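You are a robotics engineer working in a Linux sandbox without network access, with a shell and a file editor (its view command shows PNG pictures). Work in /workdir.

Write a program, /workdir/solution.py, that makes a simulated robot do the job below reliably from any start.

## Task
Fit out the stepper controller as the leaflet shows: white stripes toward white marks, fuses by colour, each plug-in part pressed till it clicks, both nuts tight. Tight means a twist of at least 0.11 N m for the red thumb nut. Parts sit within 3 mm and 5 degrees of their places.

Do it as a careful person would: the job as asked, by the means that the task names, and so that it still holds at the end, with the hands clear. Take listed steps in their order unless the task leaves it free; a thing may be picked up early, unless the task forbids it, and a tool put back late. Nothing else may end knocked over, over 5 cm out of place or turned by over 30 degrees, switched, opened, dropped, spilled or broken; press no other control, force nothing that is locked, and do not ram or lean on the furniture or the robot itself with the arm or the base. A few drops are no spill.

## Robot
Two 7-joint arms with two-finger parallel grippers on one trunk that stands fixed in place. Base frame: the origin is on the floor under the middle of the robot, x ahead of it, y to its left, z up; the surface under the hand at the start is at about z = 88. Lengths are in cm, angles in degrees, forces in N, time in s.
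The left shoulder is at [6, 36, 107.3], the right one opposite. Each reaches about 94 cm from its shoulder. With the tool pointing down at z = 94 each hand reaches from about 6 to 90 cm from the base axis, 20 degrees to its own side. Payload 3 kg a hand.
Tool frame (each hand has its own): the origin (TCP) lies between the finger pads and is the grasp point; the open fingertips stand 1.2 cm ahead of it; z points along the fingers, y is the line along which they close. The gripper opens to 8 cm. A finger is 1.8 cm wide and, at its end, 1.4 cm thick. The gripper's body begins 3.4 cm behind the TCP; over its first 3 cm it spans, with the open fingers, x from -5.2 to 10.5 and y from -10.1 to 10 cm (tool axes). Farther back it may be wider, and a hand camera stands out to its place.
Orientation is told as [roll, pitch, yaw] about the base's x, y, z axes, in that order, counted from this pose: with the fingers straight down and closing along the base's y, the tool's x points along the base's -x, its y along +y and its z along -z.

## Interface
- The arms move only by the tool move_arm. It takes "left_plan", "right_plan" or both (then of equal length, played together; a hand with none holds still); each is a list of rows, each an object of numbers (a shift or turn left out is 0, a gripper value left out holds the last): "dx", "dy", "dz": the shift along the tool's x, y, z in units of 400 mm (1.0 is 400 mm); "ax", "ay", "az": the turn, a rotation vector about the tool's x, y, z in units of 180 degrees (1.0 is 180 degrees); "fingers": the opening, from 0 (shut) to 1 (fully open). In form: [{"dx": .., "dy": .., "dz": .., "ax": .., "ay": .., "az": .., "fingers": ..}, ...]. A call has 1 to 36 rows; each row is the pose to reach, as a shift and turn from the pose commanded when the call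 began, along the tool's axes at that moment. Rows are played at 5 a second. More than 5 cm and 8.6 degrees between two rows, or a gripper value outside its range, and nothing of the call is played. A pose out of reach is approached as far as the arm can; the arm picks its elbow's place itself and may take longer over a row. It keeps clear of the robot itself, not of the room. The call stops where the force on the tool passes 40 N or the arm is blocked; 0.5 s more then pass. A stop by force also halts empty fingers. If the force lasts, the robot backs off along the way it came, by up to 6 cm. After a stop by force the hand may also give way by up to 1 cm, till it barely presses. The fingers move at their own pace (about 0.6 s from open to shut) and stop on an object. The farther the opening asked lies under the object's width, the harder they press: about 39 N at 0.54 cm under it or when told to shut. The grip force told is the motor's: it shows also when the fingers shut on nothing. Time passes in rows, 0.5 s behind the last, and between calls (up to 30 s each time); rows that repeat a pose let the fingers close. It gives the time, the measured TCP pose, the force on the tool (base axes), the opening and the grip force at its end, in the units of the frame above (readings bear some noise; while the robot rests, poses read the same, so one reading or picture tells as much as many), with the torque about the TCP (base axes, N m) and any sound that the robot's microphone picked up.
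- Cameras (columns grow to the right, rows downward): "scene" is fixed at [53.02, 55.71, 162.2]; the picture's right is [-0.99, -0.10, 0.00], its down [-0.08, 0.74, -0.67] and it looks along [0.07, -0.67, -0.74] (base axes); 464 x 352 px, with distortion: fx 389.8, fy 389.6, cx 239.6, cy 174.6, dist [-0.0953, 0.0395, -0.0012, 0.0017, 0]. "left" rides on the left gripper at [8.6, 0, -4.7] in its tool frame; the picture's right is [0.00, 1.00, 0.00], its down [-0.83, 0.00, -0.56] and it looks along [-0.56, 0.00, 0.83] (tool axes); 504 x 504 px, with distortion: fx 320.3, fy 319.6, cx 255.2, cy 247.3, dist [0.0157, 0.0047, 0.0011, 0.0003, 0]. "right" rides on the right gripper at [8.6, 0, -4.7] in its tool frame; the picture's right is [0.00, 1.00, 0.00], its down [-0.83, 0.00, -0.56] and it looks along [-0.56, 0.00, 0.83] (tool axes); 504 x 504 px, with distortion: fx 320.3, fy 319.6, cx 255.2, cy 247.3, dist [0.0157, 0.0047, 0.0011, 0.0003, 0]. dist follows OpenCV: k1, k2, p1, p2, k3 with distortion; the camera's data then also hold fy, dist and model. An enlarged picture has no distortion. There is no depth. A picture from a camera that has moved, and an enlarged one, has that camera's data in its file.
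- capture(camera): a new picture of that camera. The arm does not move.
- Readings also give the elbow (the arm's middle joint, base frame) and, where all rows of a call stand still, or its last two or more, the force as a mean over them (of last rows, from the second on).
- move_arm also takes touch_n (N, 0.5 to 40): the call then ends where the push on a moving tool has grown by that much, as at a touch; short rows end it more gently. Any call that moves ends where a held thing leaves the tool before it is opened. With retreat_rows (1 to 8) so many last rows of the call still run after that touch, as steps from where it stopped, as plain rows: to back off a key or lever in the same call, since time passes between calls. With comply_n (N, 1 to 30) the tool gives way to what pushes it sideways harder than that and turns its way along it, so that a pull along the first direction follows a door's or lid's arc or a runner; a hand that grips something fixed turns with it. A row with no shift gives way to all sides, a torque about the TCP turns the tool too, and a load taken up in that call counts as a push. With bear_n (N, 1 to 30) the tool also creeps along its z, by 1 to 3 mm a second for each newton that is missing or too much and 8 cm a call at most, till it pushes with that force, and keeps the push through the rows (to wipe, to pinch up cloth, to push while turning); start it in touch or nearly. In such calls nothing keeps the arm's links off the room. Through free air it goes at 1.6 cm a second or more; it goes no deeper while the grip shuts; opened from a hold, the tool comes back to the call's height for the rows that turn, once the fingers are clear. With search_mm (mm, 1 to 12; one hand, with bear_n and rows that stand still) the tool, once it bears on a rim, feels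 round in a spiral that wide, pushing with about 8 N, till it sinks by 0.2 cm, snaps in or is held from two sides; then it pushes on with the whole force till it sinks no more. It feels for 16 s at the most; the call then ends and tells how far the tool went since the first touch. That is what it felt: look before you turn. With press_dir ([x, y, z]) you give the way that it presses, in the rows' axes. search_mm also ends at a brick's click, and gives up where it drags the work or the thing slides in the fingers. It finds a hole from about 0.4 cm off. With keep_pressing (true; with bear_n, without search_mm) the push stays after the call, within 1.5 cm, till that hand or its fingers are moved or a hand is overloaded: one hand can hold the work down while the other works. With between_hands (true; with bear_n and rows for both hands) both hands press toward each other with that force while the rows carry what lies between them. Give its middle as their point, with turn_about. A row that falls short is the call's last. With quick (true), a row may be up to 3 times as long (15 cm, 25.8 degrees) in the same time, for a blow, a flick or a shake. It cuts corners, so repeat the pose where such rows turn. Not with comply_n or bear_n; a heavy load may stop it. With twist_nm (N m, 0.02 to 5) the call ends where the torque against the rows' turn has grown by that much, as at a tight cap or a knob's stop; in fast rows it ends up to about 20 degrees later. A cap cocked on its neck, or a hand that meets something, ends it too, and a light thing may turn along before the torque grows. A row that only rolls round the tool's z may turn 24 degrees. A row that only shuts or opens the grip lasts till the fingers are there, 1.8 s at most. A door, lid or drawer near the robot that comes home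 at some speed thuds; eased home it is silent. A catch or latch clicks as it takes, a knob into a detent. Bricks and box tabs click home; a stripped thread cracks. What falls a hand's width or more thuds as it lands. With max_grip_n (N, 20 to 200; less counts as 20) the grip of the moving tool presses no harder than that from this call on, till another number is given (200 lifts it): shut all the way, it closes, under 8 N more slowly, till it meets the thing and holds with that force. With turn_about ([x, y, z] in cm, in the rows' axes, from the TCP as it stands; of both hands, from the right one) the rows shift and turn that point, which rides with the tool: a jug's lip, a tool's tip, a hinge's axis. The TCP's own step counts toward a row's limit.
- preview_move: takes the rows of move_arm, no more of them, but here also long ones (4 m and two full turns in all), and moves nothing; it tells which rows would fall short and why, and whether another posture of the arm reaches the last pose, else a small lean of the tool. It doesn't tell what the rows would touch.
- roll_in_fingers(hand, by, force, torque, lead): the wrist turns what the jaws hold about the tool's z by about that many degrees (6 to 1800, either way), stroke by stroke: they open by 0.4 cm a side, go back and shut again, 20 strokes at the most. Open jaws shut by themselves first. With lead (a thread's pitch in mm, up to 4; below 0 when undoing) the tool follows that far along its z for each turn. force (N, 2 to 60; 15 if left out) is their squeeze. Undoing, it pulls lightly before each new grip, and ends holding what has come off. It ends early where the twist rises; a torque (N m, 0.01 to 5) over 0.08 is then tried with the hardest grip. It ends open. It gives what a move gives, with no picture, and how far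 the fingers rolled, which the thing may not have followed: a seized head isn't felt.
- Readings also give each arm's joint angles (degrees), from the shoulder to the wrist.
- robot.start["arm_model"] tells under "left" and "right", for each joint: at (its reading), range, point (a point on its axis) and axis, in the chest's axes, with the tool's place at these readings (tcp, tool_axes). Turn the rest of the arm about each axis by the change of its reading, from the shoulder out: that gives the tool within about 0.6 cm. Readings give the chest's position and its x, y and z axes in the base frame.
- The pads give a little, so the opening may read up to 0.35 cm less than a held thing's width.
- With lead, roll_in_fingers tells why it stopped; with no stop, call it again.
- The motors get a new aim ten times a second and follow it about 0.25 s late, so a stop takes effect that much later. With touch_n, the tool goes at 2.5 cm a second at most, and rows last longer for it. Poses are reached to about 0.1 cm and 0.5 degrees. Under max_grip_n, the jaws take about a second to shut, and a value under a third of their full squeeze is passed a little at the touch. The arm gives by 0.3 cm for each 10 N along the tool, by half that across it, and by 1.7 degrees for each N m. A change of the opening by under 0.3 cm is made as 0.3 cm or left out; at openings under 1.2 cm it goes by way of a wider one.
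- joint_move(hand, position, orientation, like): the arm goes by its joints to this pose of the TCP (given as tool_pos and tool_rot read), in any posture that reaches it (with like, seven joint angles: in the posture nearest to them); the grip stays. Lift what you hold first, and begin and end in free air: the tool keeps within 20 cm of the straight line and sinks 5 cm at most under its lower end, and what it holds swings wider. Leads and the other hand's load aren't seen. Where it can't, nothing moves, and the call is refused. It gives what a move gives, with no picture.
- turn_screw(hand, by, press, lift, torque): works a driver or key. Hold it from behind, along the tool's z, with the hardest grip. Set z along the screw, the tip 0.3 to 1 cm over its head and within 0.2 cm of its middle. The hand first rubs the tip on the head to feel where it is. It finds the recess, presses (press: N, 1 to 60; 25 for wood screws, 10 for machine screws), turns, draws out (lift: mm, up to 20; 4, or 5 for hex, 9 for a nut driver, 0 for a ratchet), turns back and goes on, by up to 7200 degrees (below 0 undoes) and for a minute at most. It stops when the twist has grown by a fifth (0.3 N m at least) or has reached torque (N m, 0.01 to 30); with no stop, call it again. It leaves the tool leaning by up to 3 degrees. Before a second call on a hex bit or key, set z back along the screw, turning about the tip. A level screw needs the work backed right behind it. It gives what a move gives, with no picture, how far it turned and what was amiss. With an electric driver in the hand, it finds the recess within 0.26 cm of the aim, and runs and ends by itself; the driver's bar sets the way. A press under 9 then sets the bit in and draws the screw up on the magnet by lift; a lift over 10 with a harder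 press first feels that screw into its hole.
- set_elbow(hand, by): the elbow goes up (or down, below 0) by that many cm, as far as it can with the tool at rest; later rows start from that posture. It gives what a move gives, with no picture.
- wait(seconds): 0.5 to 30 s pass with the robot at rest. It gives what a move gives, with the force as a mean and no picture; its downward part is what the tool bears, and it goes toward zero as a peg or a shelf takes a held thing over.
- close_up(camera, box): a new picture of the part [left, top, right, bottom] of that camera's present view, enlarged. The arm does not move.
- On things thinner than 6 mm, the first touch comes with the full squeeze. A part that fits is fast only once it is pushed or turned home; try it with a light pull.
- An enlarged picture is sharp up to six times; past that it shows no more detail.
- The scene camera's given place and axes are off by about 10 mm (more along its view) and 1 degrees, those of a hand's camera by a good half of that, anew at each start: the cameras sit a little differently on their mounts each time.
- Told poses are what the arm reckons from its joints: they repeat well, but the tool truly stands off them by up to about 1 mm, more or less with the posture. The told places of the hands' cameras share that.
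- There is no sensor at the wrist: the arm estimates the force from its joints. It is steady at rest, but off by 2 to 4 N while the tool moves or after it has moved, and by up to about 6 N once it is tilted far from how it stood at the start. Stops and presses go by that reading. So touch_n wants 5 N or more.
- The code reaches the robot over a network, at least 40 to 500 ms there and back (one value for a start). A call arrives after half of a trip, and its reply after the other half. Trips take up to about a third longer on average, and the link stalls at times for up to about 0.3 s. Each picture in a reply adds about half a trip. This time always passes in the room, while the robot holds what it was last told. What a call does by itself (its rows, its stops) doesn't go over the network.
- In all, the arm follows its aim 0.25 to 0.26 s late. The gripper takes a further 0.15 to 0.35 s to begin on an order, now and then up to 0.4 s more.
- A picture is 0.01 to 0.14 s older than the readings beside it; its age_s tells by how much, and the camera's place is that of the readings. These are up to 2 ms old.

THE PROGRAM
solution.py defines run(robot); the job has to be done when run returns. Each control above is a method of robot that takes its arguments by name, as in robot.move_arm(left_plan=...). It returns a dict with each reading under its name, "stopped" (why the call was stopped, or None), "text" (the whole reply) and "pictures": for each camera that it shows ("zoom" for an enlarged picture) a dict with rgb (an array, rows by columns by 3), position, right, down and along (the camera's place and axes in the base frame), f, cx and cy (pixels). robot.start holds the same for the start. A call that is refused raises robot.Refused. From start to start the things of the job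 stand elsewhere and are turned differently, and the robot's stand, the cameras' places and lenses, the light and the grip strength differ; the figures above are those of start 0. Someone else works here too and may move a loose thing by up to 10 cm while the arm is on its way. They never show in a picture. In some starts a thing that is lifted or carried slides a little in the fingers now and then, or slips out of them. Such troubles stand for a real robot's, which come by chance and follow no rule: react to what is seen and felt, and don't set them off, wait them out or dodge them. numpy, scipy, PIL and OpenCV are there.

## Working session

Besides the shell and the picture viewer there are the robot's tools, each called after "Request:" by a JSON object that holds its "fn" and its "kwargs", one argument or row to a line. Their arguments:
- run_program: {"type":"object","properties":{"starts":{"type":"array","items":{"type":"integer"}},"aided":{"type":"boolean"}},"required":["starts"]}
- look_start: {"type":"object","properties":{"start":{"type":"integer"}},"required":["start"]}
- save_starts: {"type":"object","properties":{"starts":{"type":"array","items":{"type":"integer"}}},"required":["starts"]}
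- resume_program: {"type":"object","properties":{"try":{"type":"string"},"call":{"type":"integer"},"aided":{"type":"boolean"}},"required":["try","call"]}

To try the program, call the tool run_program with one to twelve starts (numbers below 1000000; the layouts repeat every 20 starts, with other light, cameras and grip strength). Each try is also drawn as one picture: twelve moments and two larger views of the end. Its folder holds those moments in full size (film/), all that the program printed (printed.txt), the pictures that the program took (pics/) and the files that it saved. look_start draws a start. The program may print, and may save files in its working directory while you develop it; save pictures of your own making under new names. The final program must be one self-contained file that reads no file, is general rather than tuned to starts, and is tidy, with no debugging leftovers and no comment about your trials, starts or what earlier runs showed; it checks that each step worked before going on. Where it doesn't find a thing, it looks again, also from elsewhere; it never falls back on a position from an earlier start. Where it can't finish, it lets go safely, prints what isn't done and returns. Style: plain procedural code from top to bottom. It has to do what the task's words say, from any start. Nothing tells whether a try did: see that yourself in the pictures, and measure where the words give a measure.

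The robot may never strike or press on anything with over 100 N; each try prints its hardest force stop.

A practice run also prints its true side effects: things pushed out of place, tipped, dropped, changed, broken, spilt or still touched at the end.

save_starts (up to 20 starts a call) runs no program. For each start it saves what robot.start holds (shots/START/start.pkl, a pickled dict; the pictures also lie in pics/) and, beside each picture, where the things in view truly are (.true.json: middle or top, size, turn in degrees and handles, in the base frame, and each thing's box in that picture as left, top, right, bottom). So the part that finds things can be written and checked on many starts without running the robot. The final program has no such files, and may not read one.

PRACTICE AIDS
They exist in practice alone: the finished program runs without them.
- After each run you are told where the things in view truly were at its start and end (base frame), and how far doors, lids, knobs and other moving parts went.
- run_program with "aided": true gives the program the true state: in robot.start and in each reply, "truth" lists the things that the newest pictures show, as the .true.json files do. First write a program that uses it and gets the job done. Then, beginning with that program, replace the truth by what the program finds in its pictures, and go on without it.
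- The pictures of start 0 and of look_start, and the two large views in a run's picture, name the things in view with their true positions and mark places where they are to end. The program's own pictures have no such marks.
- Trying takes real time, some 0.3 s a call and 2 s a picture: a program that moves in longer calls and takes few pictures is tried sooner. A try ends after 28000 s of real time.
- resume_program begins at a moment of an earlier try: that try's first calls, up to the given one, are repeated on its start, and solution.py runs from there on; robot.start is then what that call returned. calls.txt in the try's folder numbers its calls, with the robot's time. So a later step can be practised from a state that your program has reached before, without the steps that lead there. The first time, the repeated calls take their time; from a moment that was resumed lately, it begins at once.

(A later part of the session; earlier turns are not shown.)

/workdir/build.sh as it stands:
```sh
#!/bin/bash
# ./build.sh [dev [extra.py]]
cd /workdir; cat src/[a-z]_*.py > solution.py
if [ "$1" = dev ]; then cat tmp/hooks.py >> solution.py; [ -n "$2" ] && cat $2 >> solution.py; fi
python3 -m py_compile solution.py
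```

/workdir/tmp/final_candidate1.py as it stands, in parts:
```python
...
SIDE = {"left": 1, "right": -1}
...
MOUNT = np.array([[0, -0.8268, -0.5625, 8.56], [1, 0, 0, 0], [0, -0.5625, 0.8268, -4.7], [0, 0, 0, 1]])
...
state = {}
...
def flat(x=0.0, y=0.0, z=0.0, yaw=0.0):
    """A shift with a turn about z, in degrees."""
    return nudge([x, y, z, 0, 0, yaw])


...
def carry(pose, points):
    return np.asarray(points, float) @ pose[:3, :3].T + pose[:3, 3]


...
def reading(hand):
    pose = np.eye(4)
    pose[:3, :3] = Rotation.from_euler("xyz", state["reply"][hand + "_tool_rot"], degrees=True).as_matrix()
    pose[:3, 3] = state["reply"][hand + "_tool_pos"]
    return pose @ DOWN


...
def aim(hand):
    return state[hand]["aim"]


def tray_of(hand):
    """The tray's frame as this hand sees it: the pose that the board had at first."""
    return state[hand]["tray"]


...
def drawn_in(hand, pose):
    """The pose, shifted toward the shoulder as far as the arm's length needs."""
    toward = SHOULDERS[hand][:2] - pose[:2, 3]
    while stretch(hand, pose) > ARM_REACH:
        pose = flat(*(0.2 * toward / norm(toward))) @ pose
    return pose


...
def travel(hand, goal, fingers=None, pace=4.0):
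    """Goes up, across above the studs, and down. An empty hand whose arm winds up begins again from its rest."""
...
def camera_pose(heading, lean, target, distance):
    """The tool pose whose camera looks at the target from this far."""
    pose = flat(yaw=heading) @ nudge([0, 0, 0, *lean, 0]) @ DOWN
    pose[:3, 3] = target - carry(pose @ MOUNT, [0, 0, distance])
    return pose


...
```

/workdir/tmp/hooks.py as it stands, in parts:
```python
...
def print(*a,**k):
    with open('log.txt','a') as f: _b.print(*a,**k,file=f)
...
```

View /workdir/tmp/m.png

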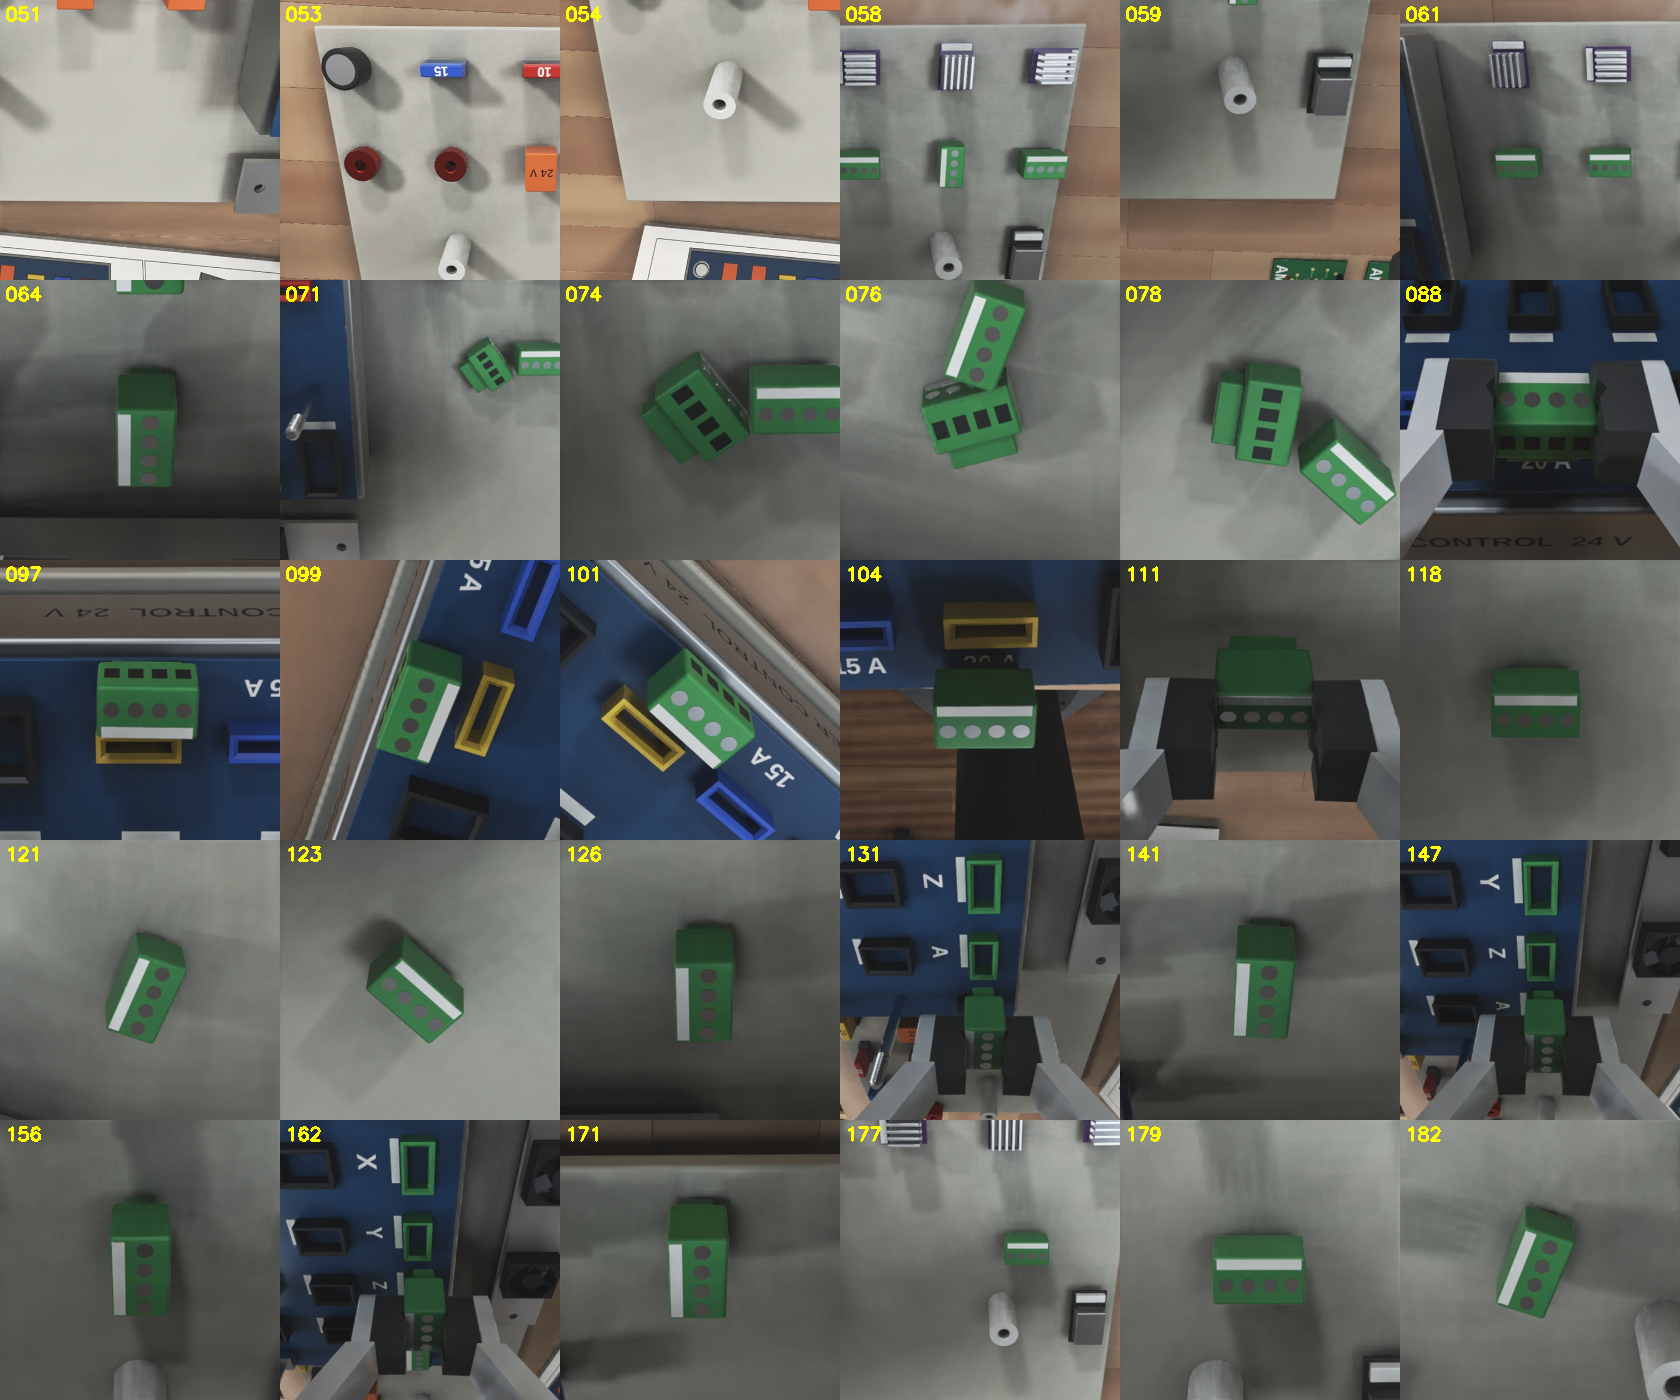

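View /workdir/tmp/m1.png

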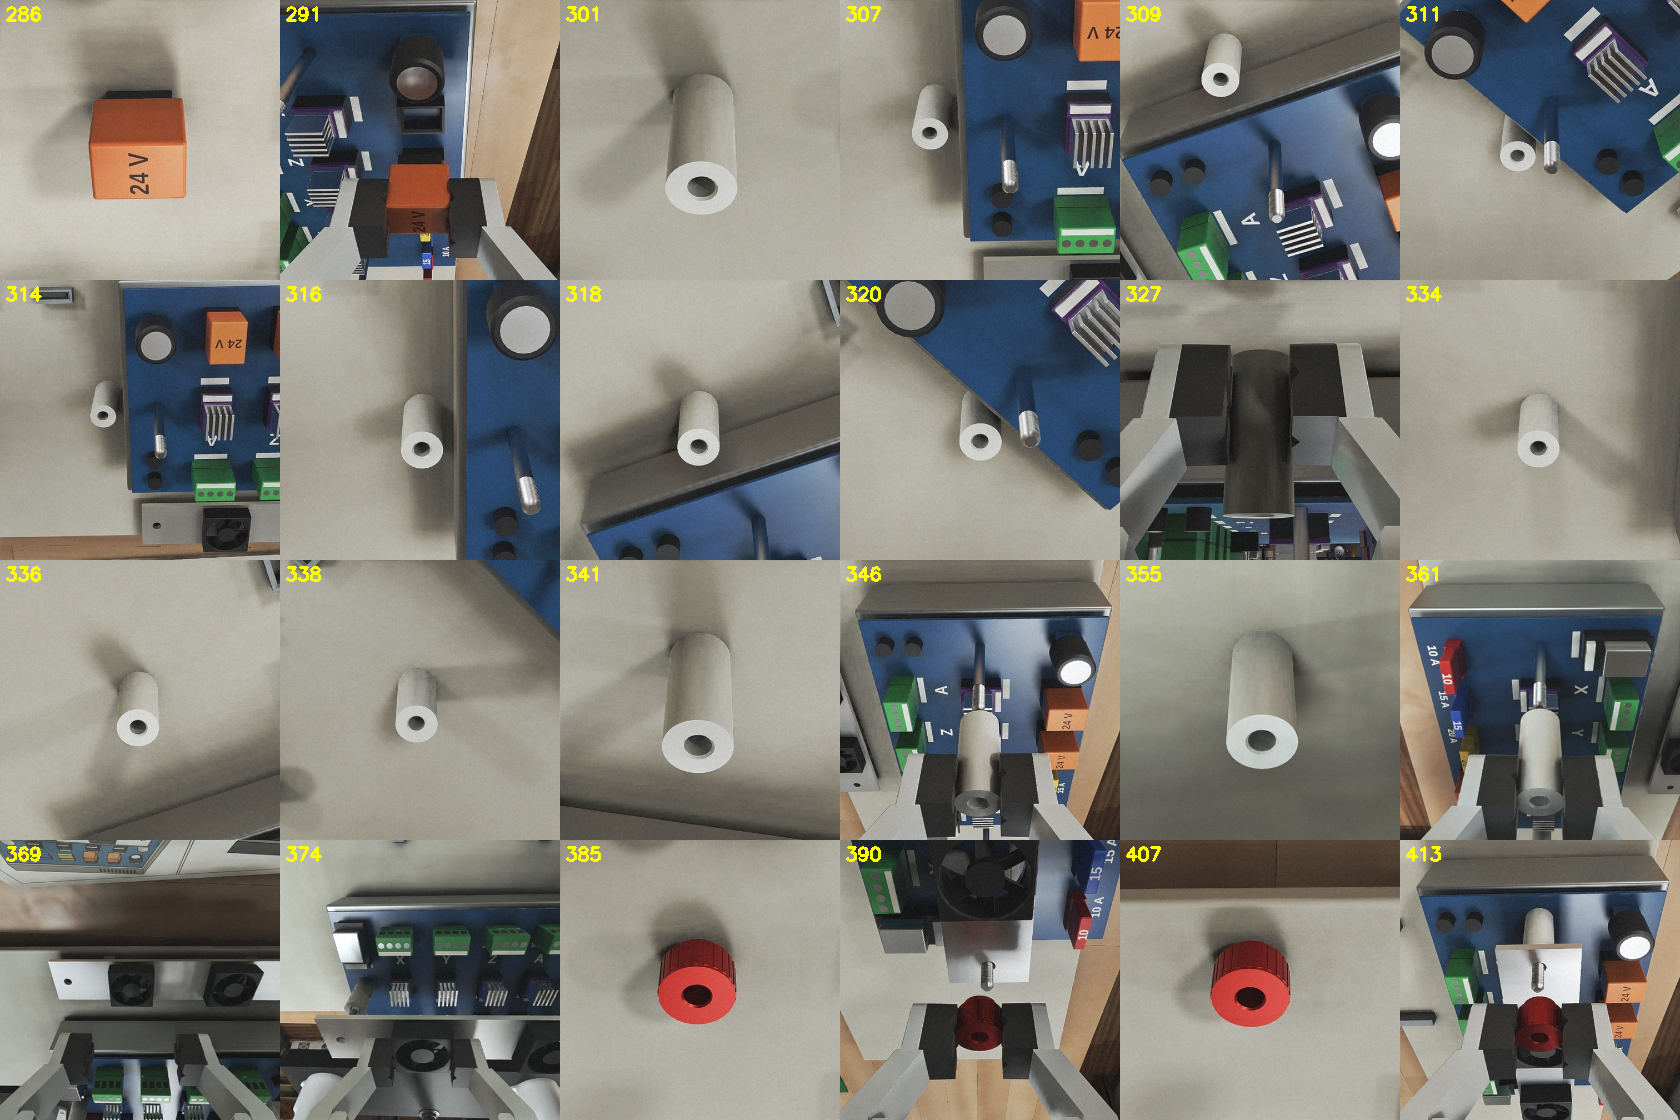

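```bash
cd /workdir; rm -f tmp/m.png tmp/m1.png; python3 - <<'E'
import glob,cv2,numpy as np
a=[];b=[]
for d in sorted(glob.glob('runs/041_start*')):
    f=sorted(glob.glob(d+'/pics/*_zoom.png'))
    im=cv2.resize(cv2.imread(f[-7]),(380,380)); cv2.putText(im,d[-3:]+' '+f[-7][-12:-9],(5,20),0,.6,(0,255,255),2); a.append(im)
    im=cv2.imread(sorted(glob.glob(d+'/film/*.png'))[-1]); im=cv2.resize(im,(400,304)); cv2.putText(im,d[-3:],(5,20),0,.6,(0,255,255),2); b.append(im)
cv2.imwrite('tmp/m.png',np.vstack([np.hstack(a[k:k+4]) for k in (0,4,8)]))
cv2.imwrite('tmp/m1.png',np.vstack([np.hstack(b[k:k+4]) for k in (0,4,8)]))
E
cat runs/0*/log.txt | grep ' roll ' | sed 's/.*| //; s/fingers rolled: [-0-9.]*//; s/strokes: [0-9]*//' | sort | uniq -c | sort -rn | cut -c1-260
```

```text
    193   
    100 the twist at the wrist rose to the torque asked for   stopped: the twist at the wrist rose to the torque asked for
```

View /workdir/tmp/m.png

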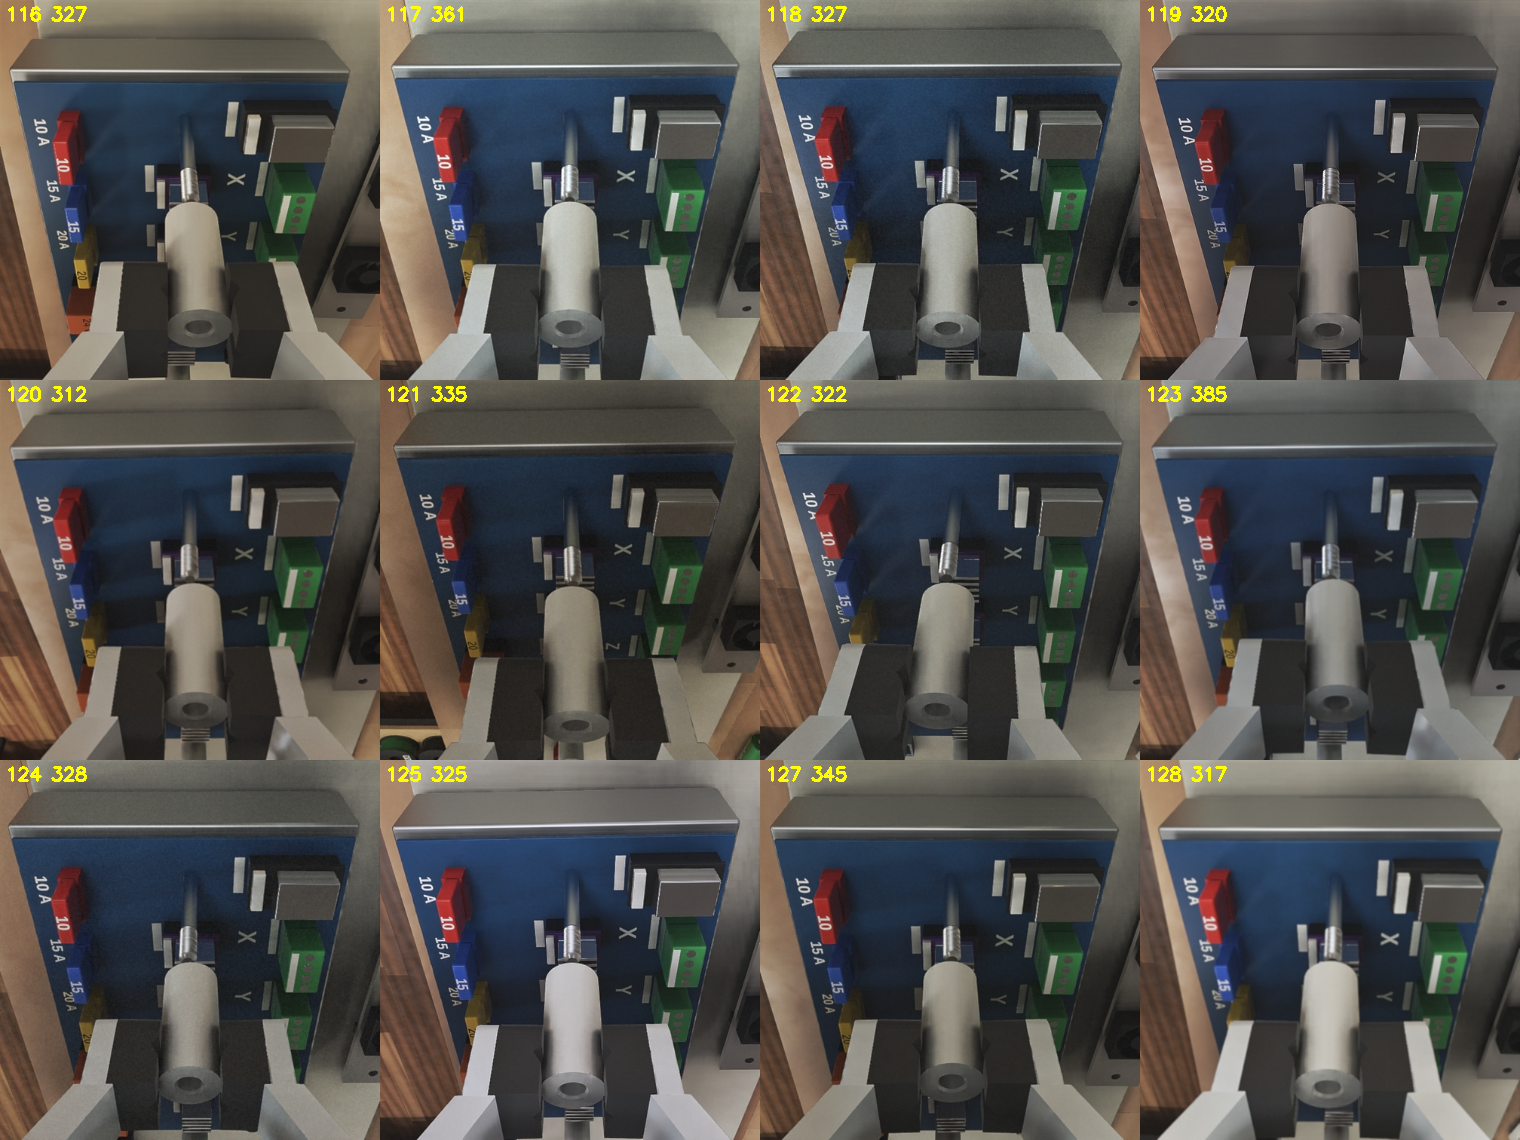

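View /workdir/tmp/m1.png

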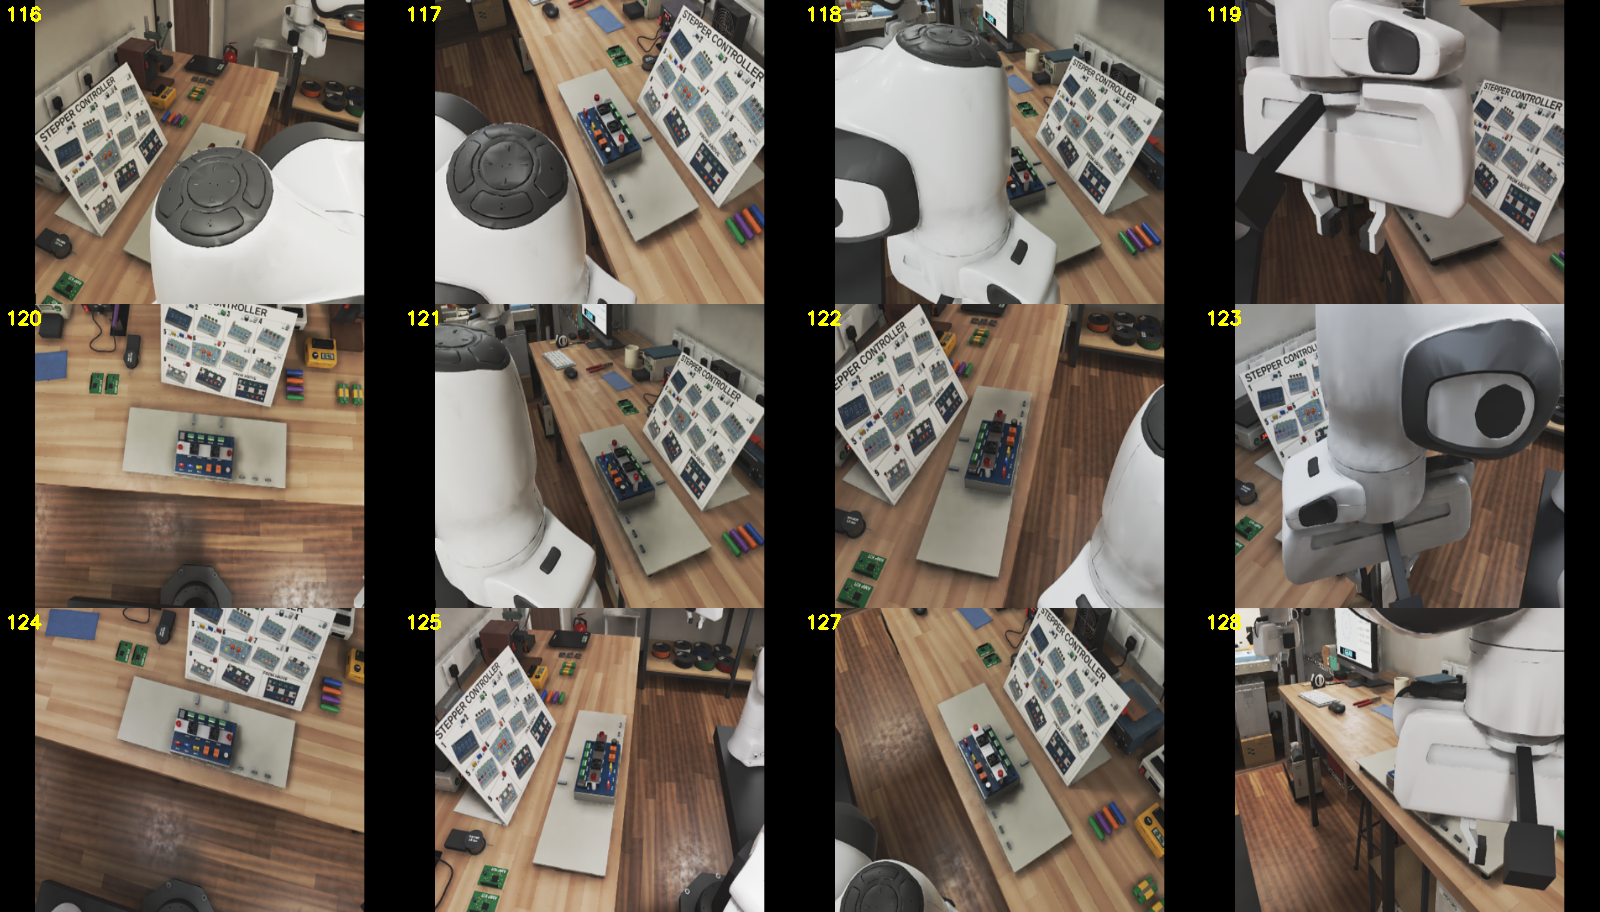

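```bash
cd /workdir
cat > tmp/x_end.py <<'E'

_run=run
BASES={1112:(57.1,-6.5,-88),1196:(61.8,4.5,-88),1093:(62.4,9.5,-88),1293:(62.6,5.4,-88),1060:(62.1,1.3,-86)}
def run(robot):
    t=robot.start['clock']
    if t<500: return _run(robot)
    x,y,yaw=BASES[min(BASES,key=lambda k:abs(k-t))]
    state.clear(); state.update(robot=robot,reply=robot.start)
    for hand in SIDE: state[hand]={'aim':reading(hand),'offset':np.eye(4),'held':None,'tray':flat(x,y,94.13,yaw)}
    board=tray_of('right')
    travel('right',drawn_in('right',camera_pose(yaw+90,(0,-10),carry(board,[0,0,2]),25)),8)
    def shot(target,size,name):
        seen=carry(inv(aim('right')@MOUNT),carry(board,target))
        m=np.clip(seen[:2]/seen[2]*320+[255,247],size,503-size)
        r=robot.close_up(camera='right',box=np.r_[m-size,m+size].round().astype(int).tolist())
        cv2.imwrite(name,np.asarray(r['pictures']['zoom']['rgb'])[:,:,::-1])
        return r['truth']
    shot([0,0,2],160,'end_all.png')
    seen={}
    for k,p in enumerate([(-8,.3,4),(8,.3,4),(-8,3.9,1),(6,-3.9,1),(-4,-3.9,1)]):
        for th in shot(p,45,f'end_{k}.png'):
            seen[(th['name'],tuple(th['centre']))]=th
    with open('end.txt','w') as f:
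        for (n,c),th in sorted(seen.items()):
            print(n,np.round(carry(inv(board),c),2),th.get('foot_top_z'),file=f)
E
cat tmp/final_candidate1.py tmp/x_end.py > solution.py; python3 -m py_compile solution.py
```

```text
(no output)
```

Request:
{"fn": "resume_program", "kwargs": {
  "try": "041_start123",
  "call": 402,
  "aided": true
}}

```text
start 123: the program ran to its end; ended at 1299 s after 7 calls; force stops 0; side effects: none; picture: runs/042_start123/film.png
truly, at the start (base frame, cm): controller base middle [62.7, 5.2, 94.6], turned -88.0 degrees; white pillar middle [66.7, 28.0, 91.9], turned -88.0 degrees; white pillar middle [68.4, -17.2, 91.9], turned -88.0 degrees; fan bridge middle [73.7, 5.7, 91.9], turned -88.0 degrees; purple motor driver middle [57.4, 18.5, 91.4], turned -88.0 degrees; green terminal block middle [62.0, 18.6, 91.4], turned -88.0 degrees; purple motor driver middle [57.2, 23.1, 91.4], turned 2.0 degrees; green terminal block middle [61.8, 23.2, 91.4], turned -88.0 degrees; purple motor driver middle [57.0, 27.7, 91.4], turned -88.0 degrees; green terminal block middle [61.6, 27.8, 91.4], turned 2.0 degrees; purple motor driver middle [56.9, 32.3, 91.4], turned -178.0 degrees; green terminal block middle [61.5, 32.4, 91.4], turned -88.0 degrees; red fuse middle [58.5, -12.9, 91.4], turned -88.0 degrees; blue fuse middle [58.7, -17.5, 91.4], turned -88.0 degrees; yellow fuse middle [58.4, -8.3, 91.4], turned -88.0 degrees; orange relay middle [63.0, -8.2, 91.5], turned -88.0 degrees
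truly, at the end (base frame, cm): controller base middle [62.6, 5.4, 94.6], turned -88.0 degrees; white pillar middle [62.6, 13.4, 95.7], turned -88.0 degrees; white pillar middle [63.1, -2.6, 95.7], turned -88.0 degrees; fan bridge middle [62.8, 5.4, 97.9], turned -88.0 degrees; purple motor driver middle [63.0, 0.3, 95.3], turned -89.0 degrees; green terminal block middle [67.1, 0.4, 95.3], turned -88.0 degrees; purple motor driver middle [62.9, 3.7, 95.3], turned -89.0 degrees; green terminal block middle [67.0, 3.8, 95.3], turned -89.0 degrees; purple motor driver middle [62.8, 7.1, 95.3], turned -89.0 degrees; green terminal block middle [66.9, 7.2, 95.3], turned -89.0 degrees; purple motor driver middle [62.7, 10.5, 95.3], turned -89.0 degrees; green terminal block middle [66.8, 10.6, 95.3], turned -89.0 degrees; red fuse middle [58.4, 12.6, 95.3], turned -88.0 degrees; blue fuse middle [58.5, 9.7, 95.3], turned -88.0 degrees; yellow fuse middle [58.6, 6.7, 95.3], turned -88.0 degrees; orange relay middle [58.7, 3.4, 95.4], turned -88.0 degrees
```

```bash
cd /workdir; cat runs/042_start123/printed.txt; cat runs/042_start123/end.txt
```

```text
blue fuse [-4.44 -3.95  1.17] [94.3, 96.2]
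controller base [0.   0.   0.47] [90.4, 98.7]
fan bridge [0.01 0.2  3.77] [97.2, 98.5]
green terminal block [-5.05  4.38  1.17] [94.4, 96.3]
green terminal block [-1.65  4.36  1.17] [94.4, 96.3]
green terminal block [1.75 4.34 1.17] [94.4, 96.3]
green terminal block [5.15 4.32 1.17] [94.4, 96.3]
orange relay [ 1.86 -3.97  1.27] [94.4, 96.5]
purple motor driver [-5.09  0.28  1.17] [94.4, 96.3]
purple motor driver [-1.69  0.26  1.17] [94.4, 96.3]
purple motor driver [1.71 0.24 1.17] [94.4, 96.3]
purple motor driver [5.11 0.22 1.17] [94.4, 96.3]
red fuse [-7.34 -3.95  1.17] [94.4, 96.2]
white pillar [-8.    0.28  1.57] [94.2, 97.2]
white pillar [8.01 0.22 1.57] [94.2, 97.2]
yellow fuse [-1.44 -3.95  1.17] [94.4, 96.2]
```

View /workdir/runs/042_start123/end_all.png

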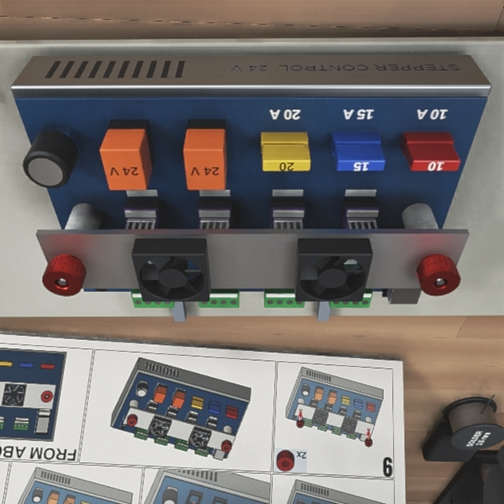

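Request:
{"fn": "resume_program", "kwargs": {
  "try": "041_start116",
  "call": 344,
  "aided": true
}}

```text
start 116: the program ran to its end; ended at 1118 s after 7 calls; force stops 0; side effects: none; picture: runs/043_start116/film.png
truly, at the start (base frame, cm): controller base middle [57.4, -6.6, 94.6], turned -90.0 degrees; white pillar middle [62.4, 16.0, 91.9], turned -90.0 degrees; white pillar middle [62.1, -29.2, 91.9], turned -90.0 degrees; fan bridge middle [68.4, -6.6, 91.9], turned -90.0 degrees; purple motor driver middle [52.7, 6.9, 91.4], turned -90.0 degrees; green terminal block middle [57.3, 6.8, 91.4], turned -90.0 degrees; purple motor driver middle [52.7, 11.5, 91.4], turned 0.0 degrees; green terminal block middle [57.3, 11.4, 91.4], turned -90.0 degrees; purple motor driver middle [52.7, 16.1, 91.4], turned -90.0 degrees; green terminal block middle [57.3, 16.0, 91.4], turned 0.0 degrees; purple motor driver middle [52.8, 20.7, 91.4], turned 180.0 degrees; green terminal block middle [57.4, 20.6, 91.4], turned -90.0 degrees; red fuse middle [52.4, -24.5, 91.4], turned -90.0 degrees; blue fuse middle [52.4, -29.1, 91.4], turned -90.0 degrees; yellow fuse middle [52.5, -19.9, 91.4], turned -90.0 degrees; orange relay middle [57.1, -20.0, 91.5], turned -90.0 degrees
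truly, at the end (base frame, cm): controller base middle [57.1, -6.5, 94.6], turned -88.0 degrees; white pillar middle [57.0, 1.5, 95.7], turned -89.0 degrees; white pillar middle [57.6, -14.5, 95.7], turned -88.0 degrees; fan bridge middle [57.3, -6.4, 97.9], turned -88.0 degrees; purple motor driver middle [57.5, -11.6, 95.3], turned -87.0 degrees; green terminal block middle [61.6, -11.4, 95.3], turned -88.0 degrees; purple motor driver middle [57.4, -8.2, 95.3], turned -87.0 degrees; green terminal block middle [61.5, -8.0, 95.3], turned -88.0 degrees; purple motor driver middle [57.2, -4.8, 95.3], turned -88.0 degrees; green terminal block middle [61.3, -4.6, 95.3], turned -87.0 degrees; purple motor driver middle [57.1, -1.4, 95.3], turned -88.0 degrees; green terminal block middle [61.2, -1.2, 95.3], turned -88.0 degrees; red fuse middle [52.8, 0.7, 95.3], turned -89.0 degrees; blue fuse middle [52.9, -2.3, 95.3], turned -88.0 degrees; yellow fuse middle [53.0, -5.2, 95.3], turned -88.0 degrees; orange relay middle [53.2, -8.4, 95.4], turned -88.0 degrees
```

Request:
{"fn": "resume_program", "kwargs": {
  "try": "041_start118",
  "call": 341,
  "aided": true
}}

```text
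start 118: the program ran to its end; ended at 1205 s after 7 calls; force stops 0; side effects: none; picture: runs/044_start118/film.png
truly, at the start (base frame, cm): controller base middle [61.7, 4.4, 94.6], turned -87.0 degrees; white pillar middle [65.4, 27.2, 91.9], turned -87.0 degrees; white pillar middle [67.7, -18.0, 91.9], turned -87.0 degrees; fan bridge middle [72.7, 4.9, 91.9], turned -87.0 degrees; purple motor driver middle [56.2, 17.5, 91.4], turned -87.0 degrees; green terminal block middle [60.8, 17.7, 91.4], turned -87.0 degrees; purple motor driver middle [56.0, 22.1, 91.4], turned 3.0 degrees; green terminal block middle [60.6, 22.3, 91.4], turned -87.0 degrees; purple motor driver middle [55.8, 26.7, 91.4], turned -87.0 degrees; green terminal block middle [60.4, 26.9, 91.4], turned 3.0 degrees; purple motor driver middle [55.5, 31.3, 91.4], turned -177.0 degrees; green terminal block middle [60.1, 31.5, 91.4], turned -87.0 degrees; red fuse middle [57.8, -13.8, 91.4], turned -87.0 degrees; blue fuse middle [58.1, -18.4, 91.4], turned -87.0 degrees; yellow fuse middle [57.6, -9.3, 91.4], turned -87.0 degrees; orange relay middle [62.2, -9.0, 91.5], turned -87.0 degrees
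truly, at the end (base frame, cm): controller base middle [61.8, 4.5, 94.6], turned -88.0 degrees; white pillar middle [61.7, 12.5, 95.7], turned -88.0 degrees; white pillar middle [62.3, -3.6, 95.7], turned -88.0 degrees; fan bridge middle [61.9, 4.5, 97.9], turned -88.0 degrees; purple motor driver middle [62.2, -0.6, 95.3], turned -88.0 degrees; green terminal block middle [66.3, -0.5, 95.3], turned -88.0 degrees; purple motor driver middle [62.0, 2.8, 95.3], turned -88.0 degrees; green terminal block middle [66.1, 2.9, 95.3], turned -88.0 degrees; purple motor driver middle [61.9, 6.2, 95.3], turned -88.0 degrees; green terminal block middle [66.0, 6.3, 95.3], turned -88.0 degrees; purple motor driver middle [61.8, 9.6, 95.3], turned -88.0 degrees; green terminal block middle [65.9, 9.7, 95.3], turned -88.0 degrees; red fuse middle [57.5, 11.7, 95.3], turned -88.0 degrees; blue fuse middle [57.6, 8.7, 95.3], turned -88.0 degrees; yellow fuse middle [57.7, 5.7, 95.3], turned -88.0 degrees; orange relay middle [57.8, 2.5, 95.4], turned -88.0 degrees
```

Request:
{"fn": "resume_program", "kwargs": {
  "try": "041_start119",
  "call": 336,
  "aided": true
}}

```text
start 119: the program ran to its end; ended at 1100 s after 7 calls; force stops 0; side effects: none; picture: runs/045_start119/film.png
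truly, at the start (base frame, cm): controller base middle [62.5, 9.6, 94.6], turned -88.0 degrees; white pillar middle [66.4, 32.3, 91.9], turned -88.0 degrees; white pillar middle [68.2, -12.8, 91.9], turned -88.0 degrees; fan bridge middle [73.5, 10.0, 91.9], turned -88.0 degrees; purple motor driver middle [57.1, 22.8, 91.4], turned -88.0 degrees; green terminal block middle [61.7, 22.9, 91.4], turned -88.0 degrees; purple motor driver middle [57.0, 27.3, 91.4], turned 2.0 degrees; green terminal block middle [61.6, 27.5, 91.4], turned -88.0 degrees; purple motor driver middle [56.8, 31.9, 91.4], turned -88.0 degrees; green terminal block middle [61.4, 32.1, 91.4], turned 2.0 degrees; purple motor driver middle [56.6, 36.5, 91.4], turned -178.0 degrees; green terminal block middle [61.2, 36.7, 91.4], turned -88.0 degrees; red fuse middle [58.4, -8.6, 91.4], turned -88.0 degrees; blue fuse middle [58.6, -13.2, 91.4], turned -88.0 degrees; yellow fuse middle [58.2, -4.0, 91.4], turned -88.0 degrees; orange relay middle [62.8, -3.8, 91.5], turned -88.0 degrees
truly, at the end (base frame, cm): controller base middle [62.4, 9.5, 94.6], turned -88.0 degrees; white pillar middle [62.3, 17.5, 95.7], turned -88.0 degrees; white pillar middle [63.0, 1.5, 95.7], turned -87.0 degrees; fan bridge middle [62.6, 9.4, 97.9], turned -88.0 degrees; purple motor driver middle [62.8, 4.4, 95.3], turned -88.0 degrees; green terminal block middle [66.9, 4.5, 95.3], turned -88.0 degrees; purple motor driver middle [62.7, 7.8, 95.3], turned -88.0 degrees; green terminal block middle [66.8, 7.9, 95.3], turned -88.0 degrees; purple motor driver middle [62.5, 11.2, 95.3], turned -88.0 degrees; green terminal block middle [66.6, 11.3, 95.3], turned -88.0 degrees; purple motor driver middle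 [62.4, 14.6, 95.3], turned -88.0 degrees; green terminal block middle [66.5, 14.7, 95.3], turned -88.0 degrees; red fuse middle [58.1, 16.7, 95.3], turned -88.0 degrees; blue fuse middle [58.2, 13.7, 95.3], turned -88.0 degrees; yellow fuse middle [58.4, 10.7, 95.3], turned -88.0 degrees; orange relay middle [58.5, 7.5, 95.4], turned -88.0 degrees
```

Request:
{"fn": "resume_program", "kwargs": {
  "try": "041_start128",
  "call": 335,
  "aided": true
}}

```text
start 128: the program ran to its end; ended at 1066 s after 7 calls; force stops 0; side effects: none; picture: runs/046_start128/film.png
truly, at the start (base frame, cm): controller base middle [62.3, 1.3, 94.6], turned -86.0 degrees; white pillar middle [65.7, 24.1, 91.9], turned -86.0 degrees; white pillar middle [68.6, -21.0, 91.9], turned -86.0 degrees; fan bridge middle [73.3, 2.0, 91.9], turned -86.0 degrees; purple motor driver middle [56.6, 14.3, 91.4], turned -86.0 degrees; green terminal block middle [61.2, 14.6, 91.4], turned -86.0 degrees; purple motor driver middle [56.3, 18.9, 91.4], turned 4.0 degrees; green terminal block middle [60.9, 19.2, 91.4], turned -86.0 degrees; purple motor driver middle [56.0, 23.5, 91.4], turned -86.0 degrees; green terminal block middle [60.6, 23.8, 91.4], turned 4.0 degrees; purple motor driver middle [55.7, 28.1, 91.4], turned -176.0 degrees; green terminal block middle [60.3, 28.4, 91.4], turned -86.0 degrees; red fuse middle [58.6, -17.0, 91.4], turned -86.0 degrees; blue fuse middle [58.9, -21.6, 91.4], turned -86.0 degrees; yellow fuse middle [58.4, -12.4, 91.4], turned -86.0 degrees; orange relay middle [62.9, -12.1, 91.5], turned -86.0 degrees
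truly, at the end (base frame, cm): controller base middle [62.1, 1.3, 94.6], turned -86.0 degrees; white pillar middle [61.7, 9.3, 95.7], turned -86.0 degrees; white pillar middle [62.9, -6.7, 95.7], turned -86.0 degrees; fan bridge middle [62.2, 1.3, 97.9], turned -86.0 degrees; purple motor driver middle [62.6, -3.8, 95.3], turned -86.0 degrees; green terminal block middle [66.7, -3.5, 95.3], turned -86.0 degrees; purple motor driver middle [62.4, -0.4, 95.3], turned -86.0 degrees; green terminal block middle [66.5, -0.1, 95.3], turned -86.0 degrees; purple motor driver middle [62.1, 3.0, 95.3], turned -86.0 degrees; green terminal block middle [66.2, 3.3, 95.3], turned -86.0 degrees; purple motor driver middle [61.9, 6.4, 95.3], turned -87.0 degrees; green terminal block middle [66.0, 6.7, 95.3], turned -87.0 degrees; red fuse middle [57.6, 8.4, 95.3], turned -86.0 degrees; blue fuse middle [57.8, 5.5, 95.3], turned -86.0 degrees; yellow fuse middle [58.0, 2.4, 95.3], turned -86.0 degrees; orange relay middle [58.2, -0.8, 95.4], turned -86.0 degrees
```

```bash
cd /workdir; ./build.sh; md5sum solution.py tmp/final_candidate1.py runs/041_start116/solution.py; rm -f tmp/m.png tmp/m1.png; python3 - <<'E'
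import glob,cv2,numpy as np
rows=[]
for d in ['043_start116','044_start118','045_start119','046_start128']:
    r=[cv2.resize(cv2.imread(f'runs/{d}/{n}.png'),(400,400)) for n in('end_all','end_0','end_1')]
    cv2.putText(r[0],d[-3:],(5,20),0,.6,(0,255,255),2); rows.append(np.vstack([r[0],np.hstack([cv2.resize(x,(200,200)) for x in r[1:]])]))
cv2.imwrite('tmp/m.png',np.hstack(rows))
for s in (121,124,125,127):
    f=sorted(glob.glob(f'runs/041_start{s}/pics/*_zoom.png'))
    n=[int(p[-12:-9]) for p in f]
    print(s,n[20:])
E
```

```text
de7c65d5e0ce7a59dd876f10616e0b40  solution.py
de7c65d5e0ce7a59dd876f10616e0b40  tmp/final_candidate1.py
de7c65d5e0ce7a59dd876f10616e0b40  runs/041_start116/solution.py
121 [55, 57, 61, 62, 64, 67, 73, 84, 90, 100, 106, 117, 123, 134, 140, 151, 157, 167, 171, 174, 176, 178, 181, 186, 196, 202, 211, 217, 226, 232, 244, 249, 258, 263, 272, 277, 285, 291, 300, 305, 315, 320, 330, 335, 346, 351, 361, 366, 382, 388]
124 [54, 55, 59, 60, 62, 65, 71, 80, 83, 85, 86, 88, 89, 92, 94, 97, 100, 105, 115, 120, 129, 135, 145, 151, 161, 167, 176, 182, 191, 196, 205, 211, 220, 226, 236, 241, 251, 256, 264, 270, 278, 284, 293, 298, 308, 313, 323, 328, 338, 343, 353, 358, 374, 380]
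125 [53, 54, 58, 59, 61, 64, 70, 79, 82, 84, 86, 89, 92, 98, 107, 112, 123, 128, 140, 145, 157, 162, 171, 177, 185, 191, 200, 205, 216, 221, 232, 238, 247, 253, 261, 267, 275, 281, 290, 295, 305, 310, 320, 325, 334, 339, 350, 355, 371, 377]
127 [57, 58, 63, 64, 66, 69, 75, 84, 91, 101, 107, 117, 123, 134, 140, 151, 157, 170, 175, 185, 191, 201, 206, 217, 223, 235, 240, 251, 257, 265, 270, 280, 285, 295, 297, 299, 300, 301, 303, 306, 308, 310, 316, 325, 330, 340, 345, 355, 360, 370, 375, 391, 397]
```

View /workdir/tmp/m.png

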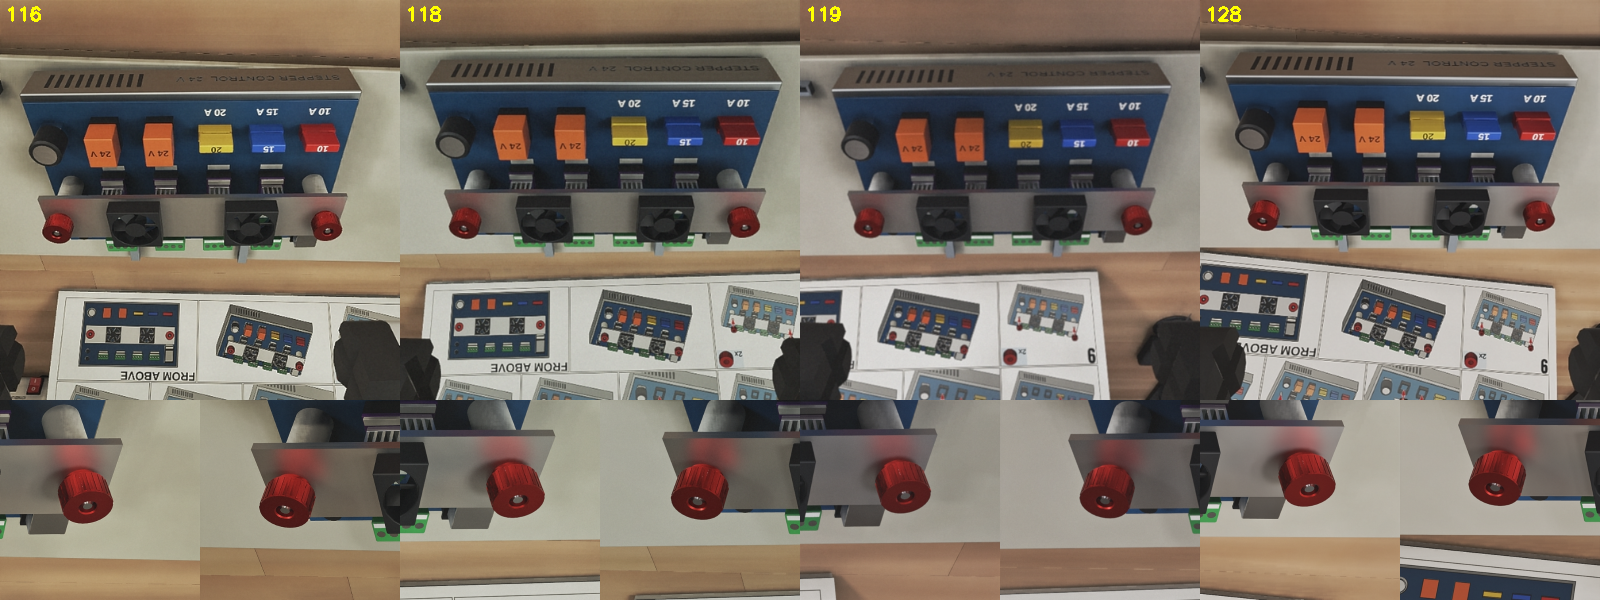

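```bash
cd /workdir; rm -f tmp/m.png; python3 - <<'E'
import cv2,numpy as np
sel={121:[167,171,174,176,178,181],124:[80,83,89,92,94,100],125:[79,82,84,86,89,92],127:[295,297,301,303,306,310]}
rows=[]
for s,ns in sel.items():
    r=[]
    for n in ns:
        im=cv2.resize(cv2.imread(f'runs/041_start{s}/pics/{n:03d}_zoom.png'),(250,250)); cv2.putText(im,f'{s} {n}',(5,20),0,.6,(0,255,255),2); r.append(im)
    rows.append(np.hstack(r))
cv2.imwrite('tmp/m.png',np.vstack(rows))
E
python3 -c "import ast;ast.parse(open('/workdir/solution.py').read())"; grep -c "open(\|pickle\|truth" solution.py; tail -16 solution.py
```

```text
0
        state["done"] += 1


def run(robot):
    begin(robot)
    try:
        prepare()
        work()
    except Failed as trouble:
        print("Stopped:", trouble)
        print("Not done:", ", ".join(kind for kind, _ in STEPS[state["done"]:]))
    for hand in SIDE:
        if holding(hand):
            move(hand, [raised(aim(hand), -15)], touch_n=7)
            let_go(hand)
        park(hand)
```

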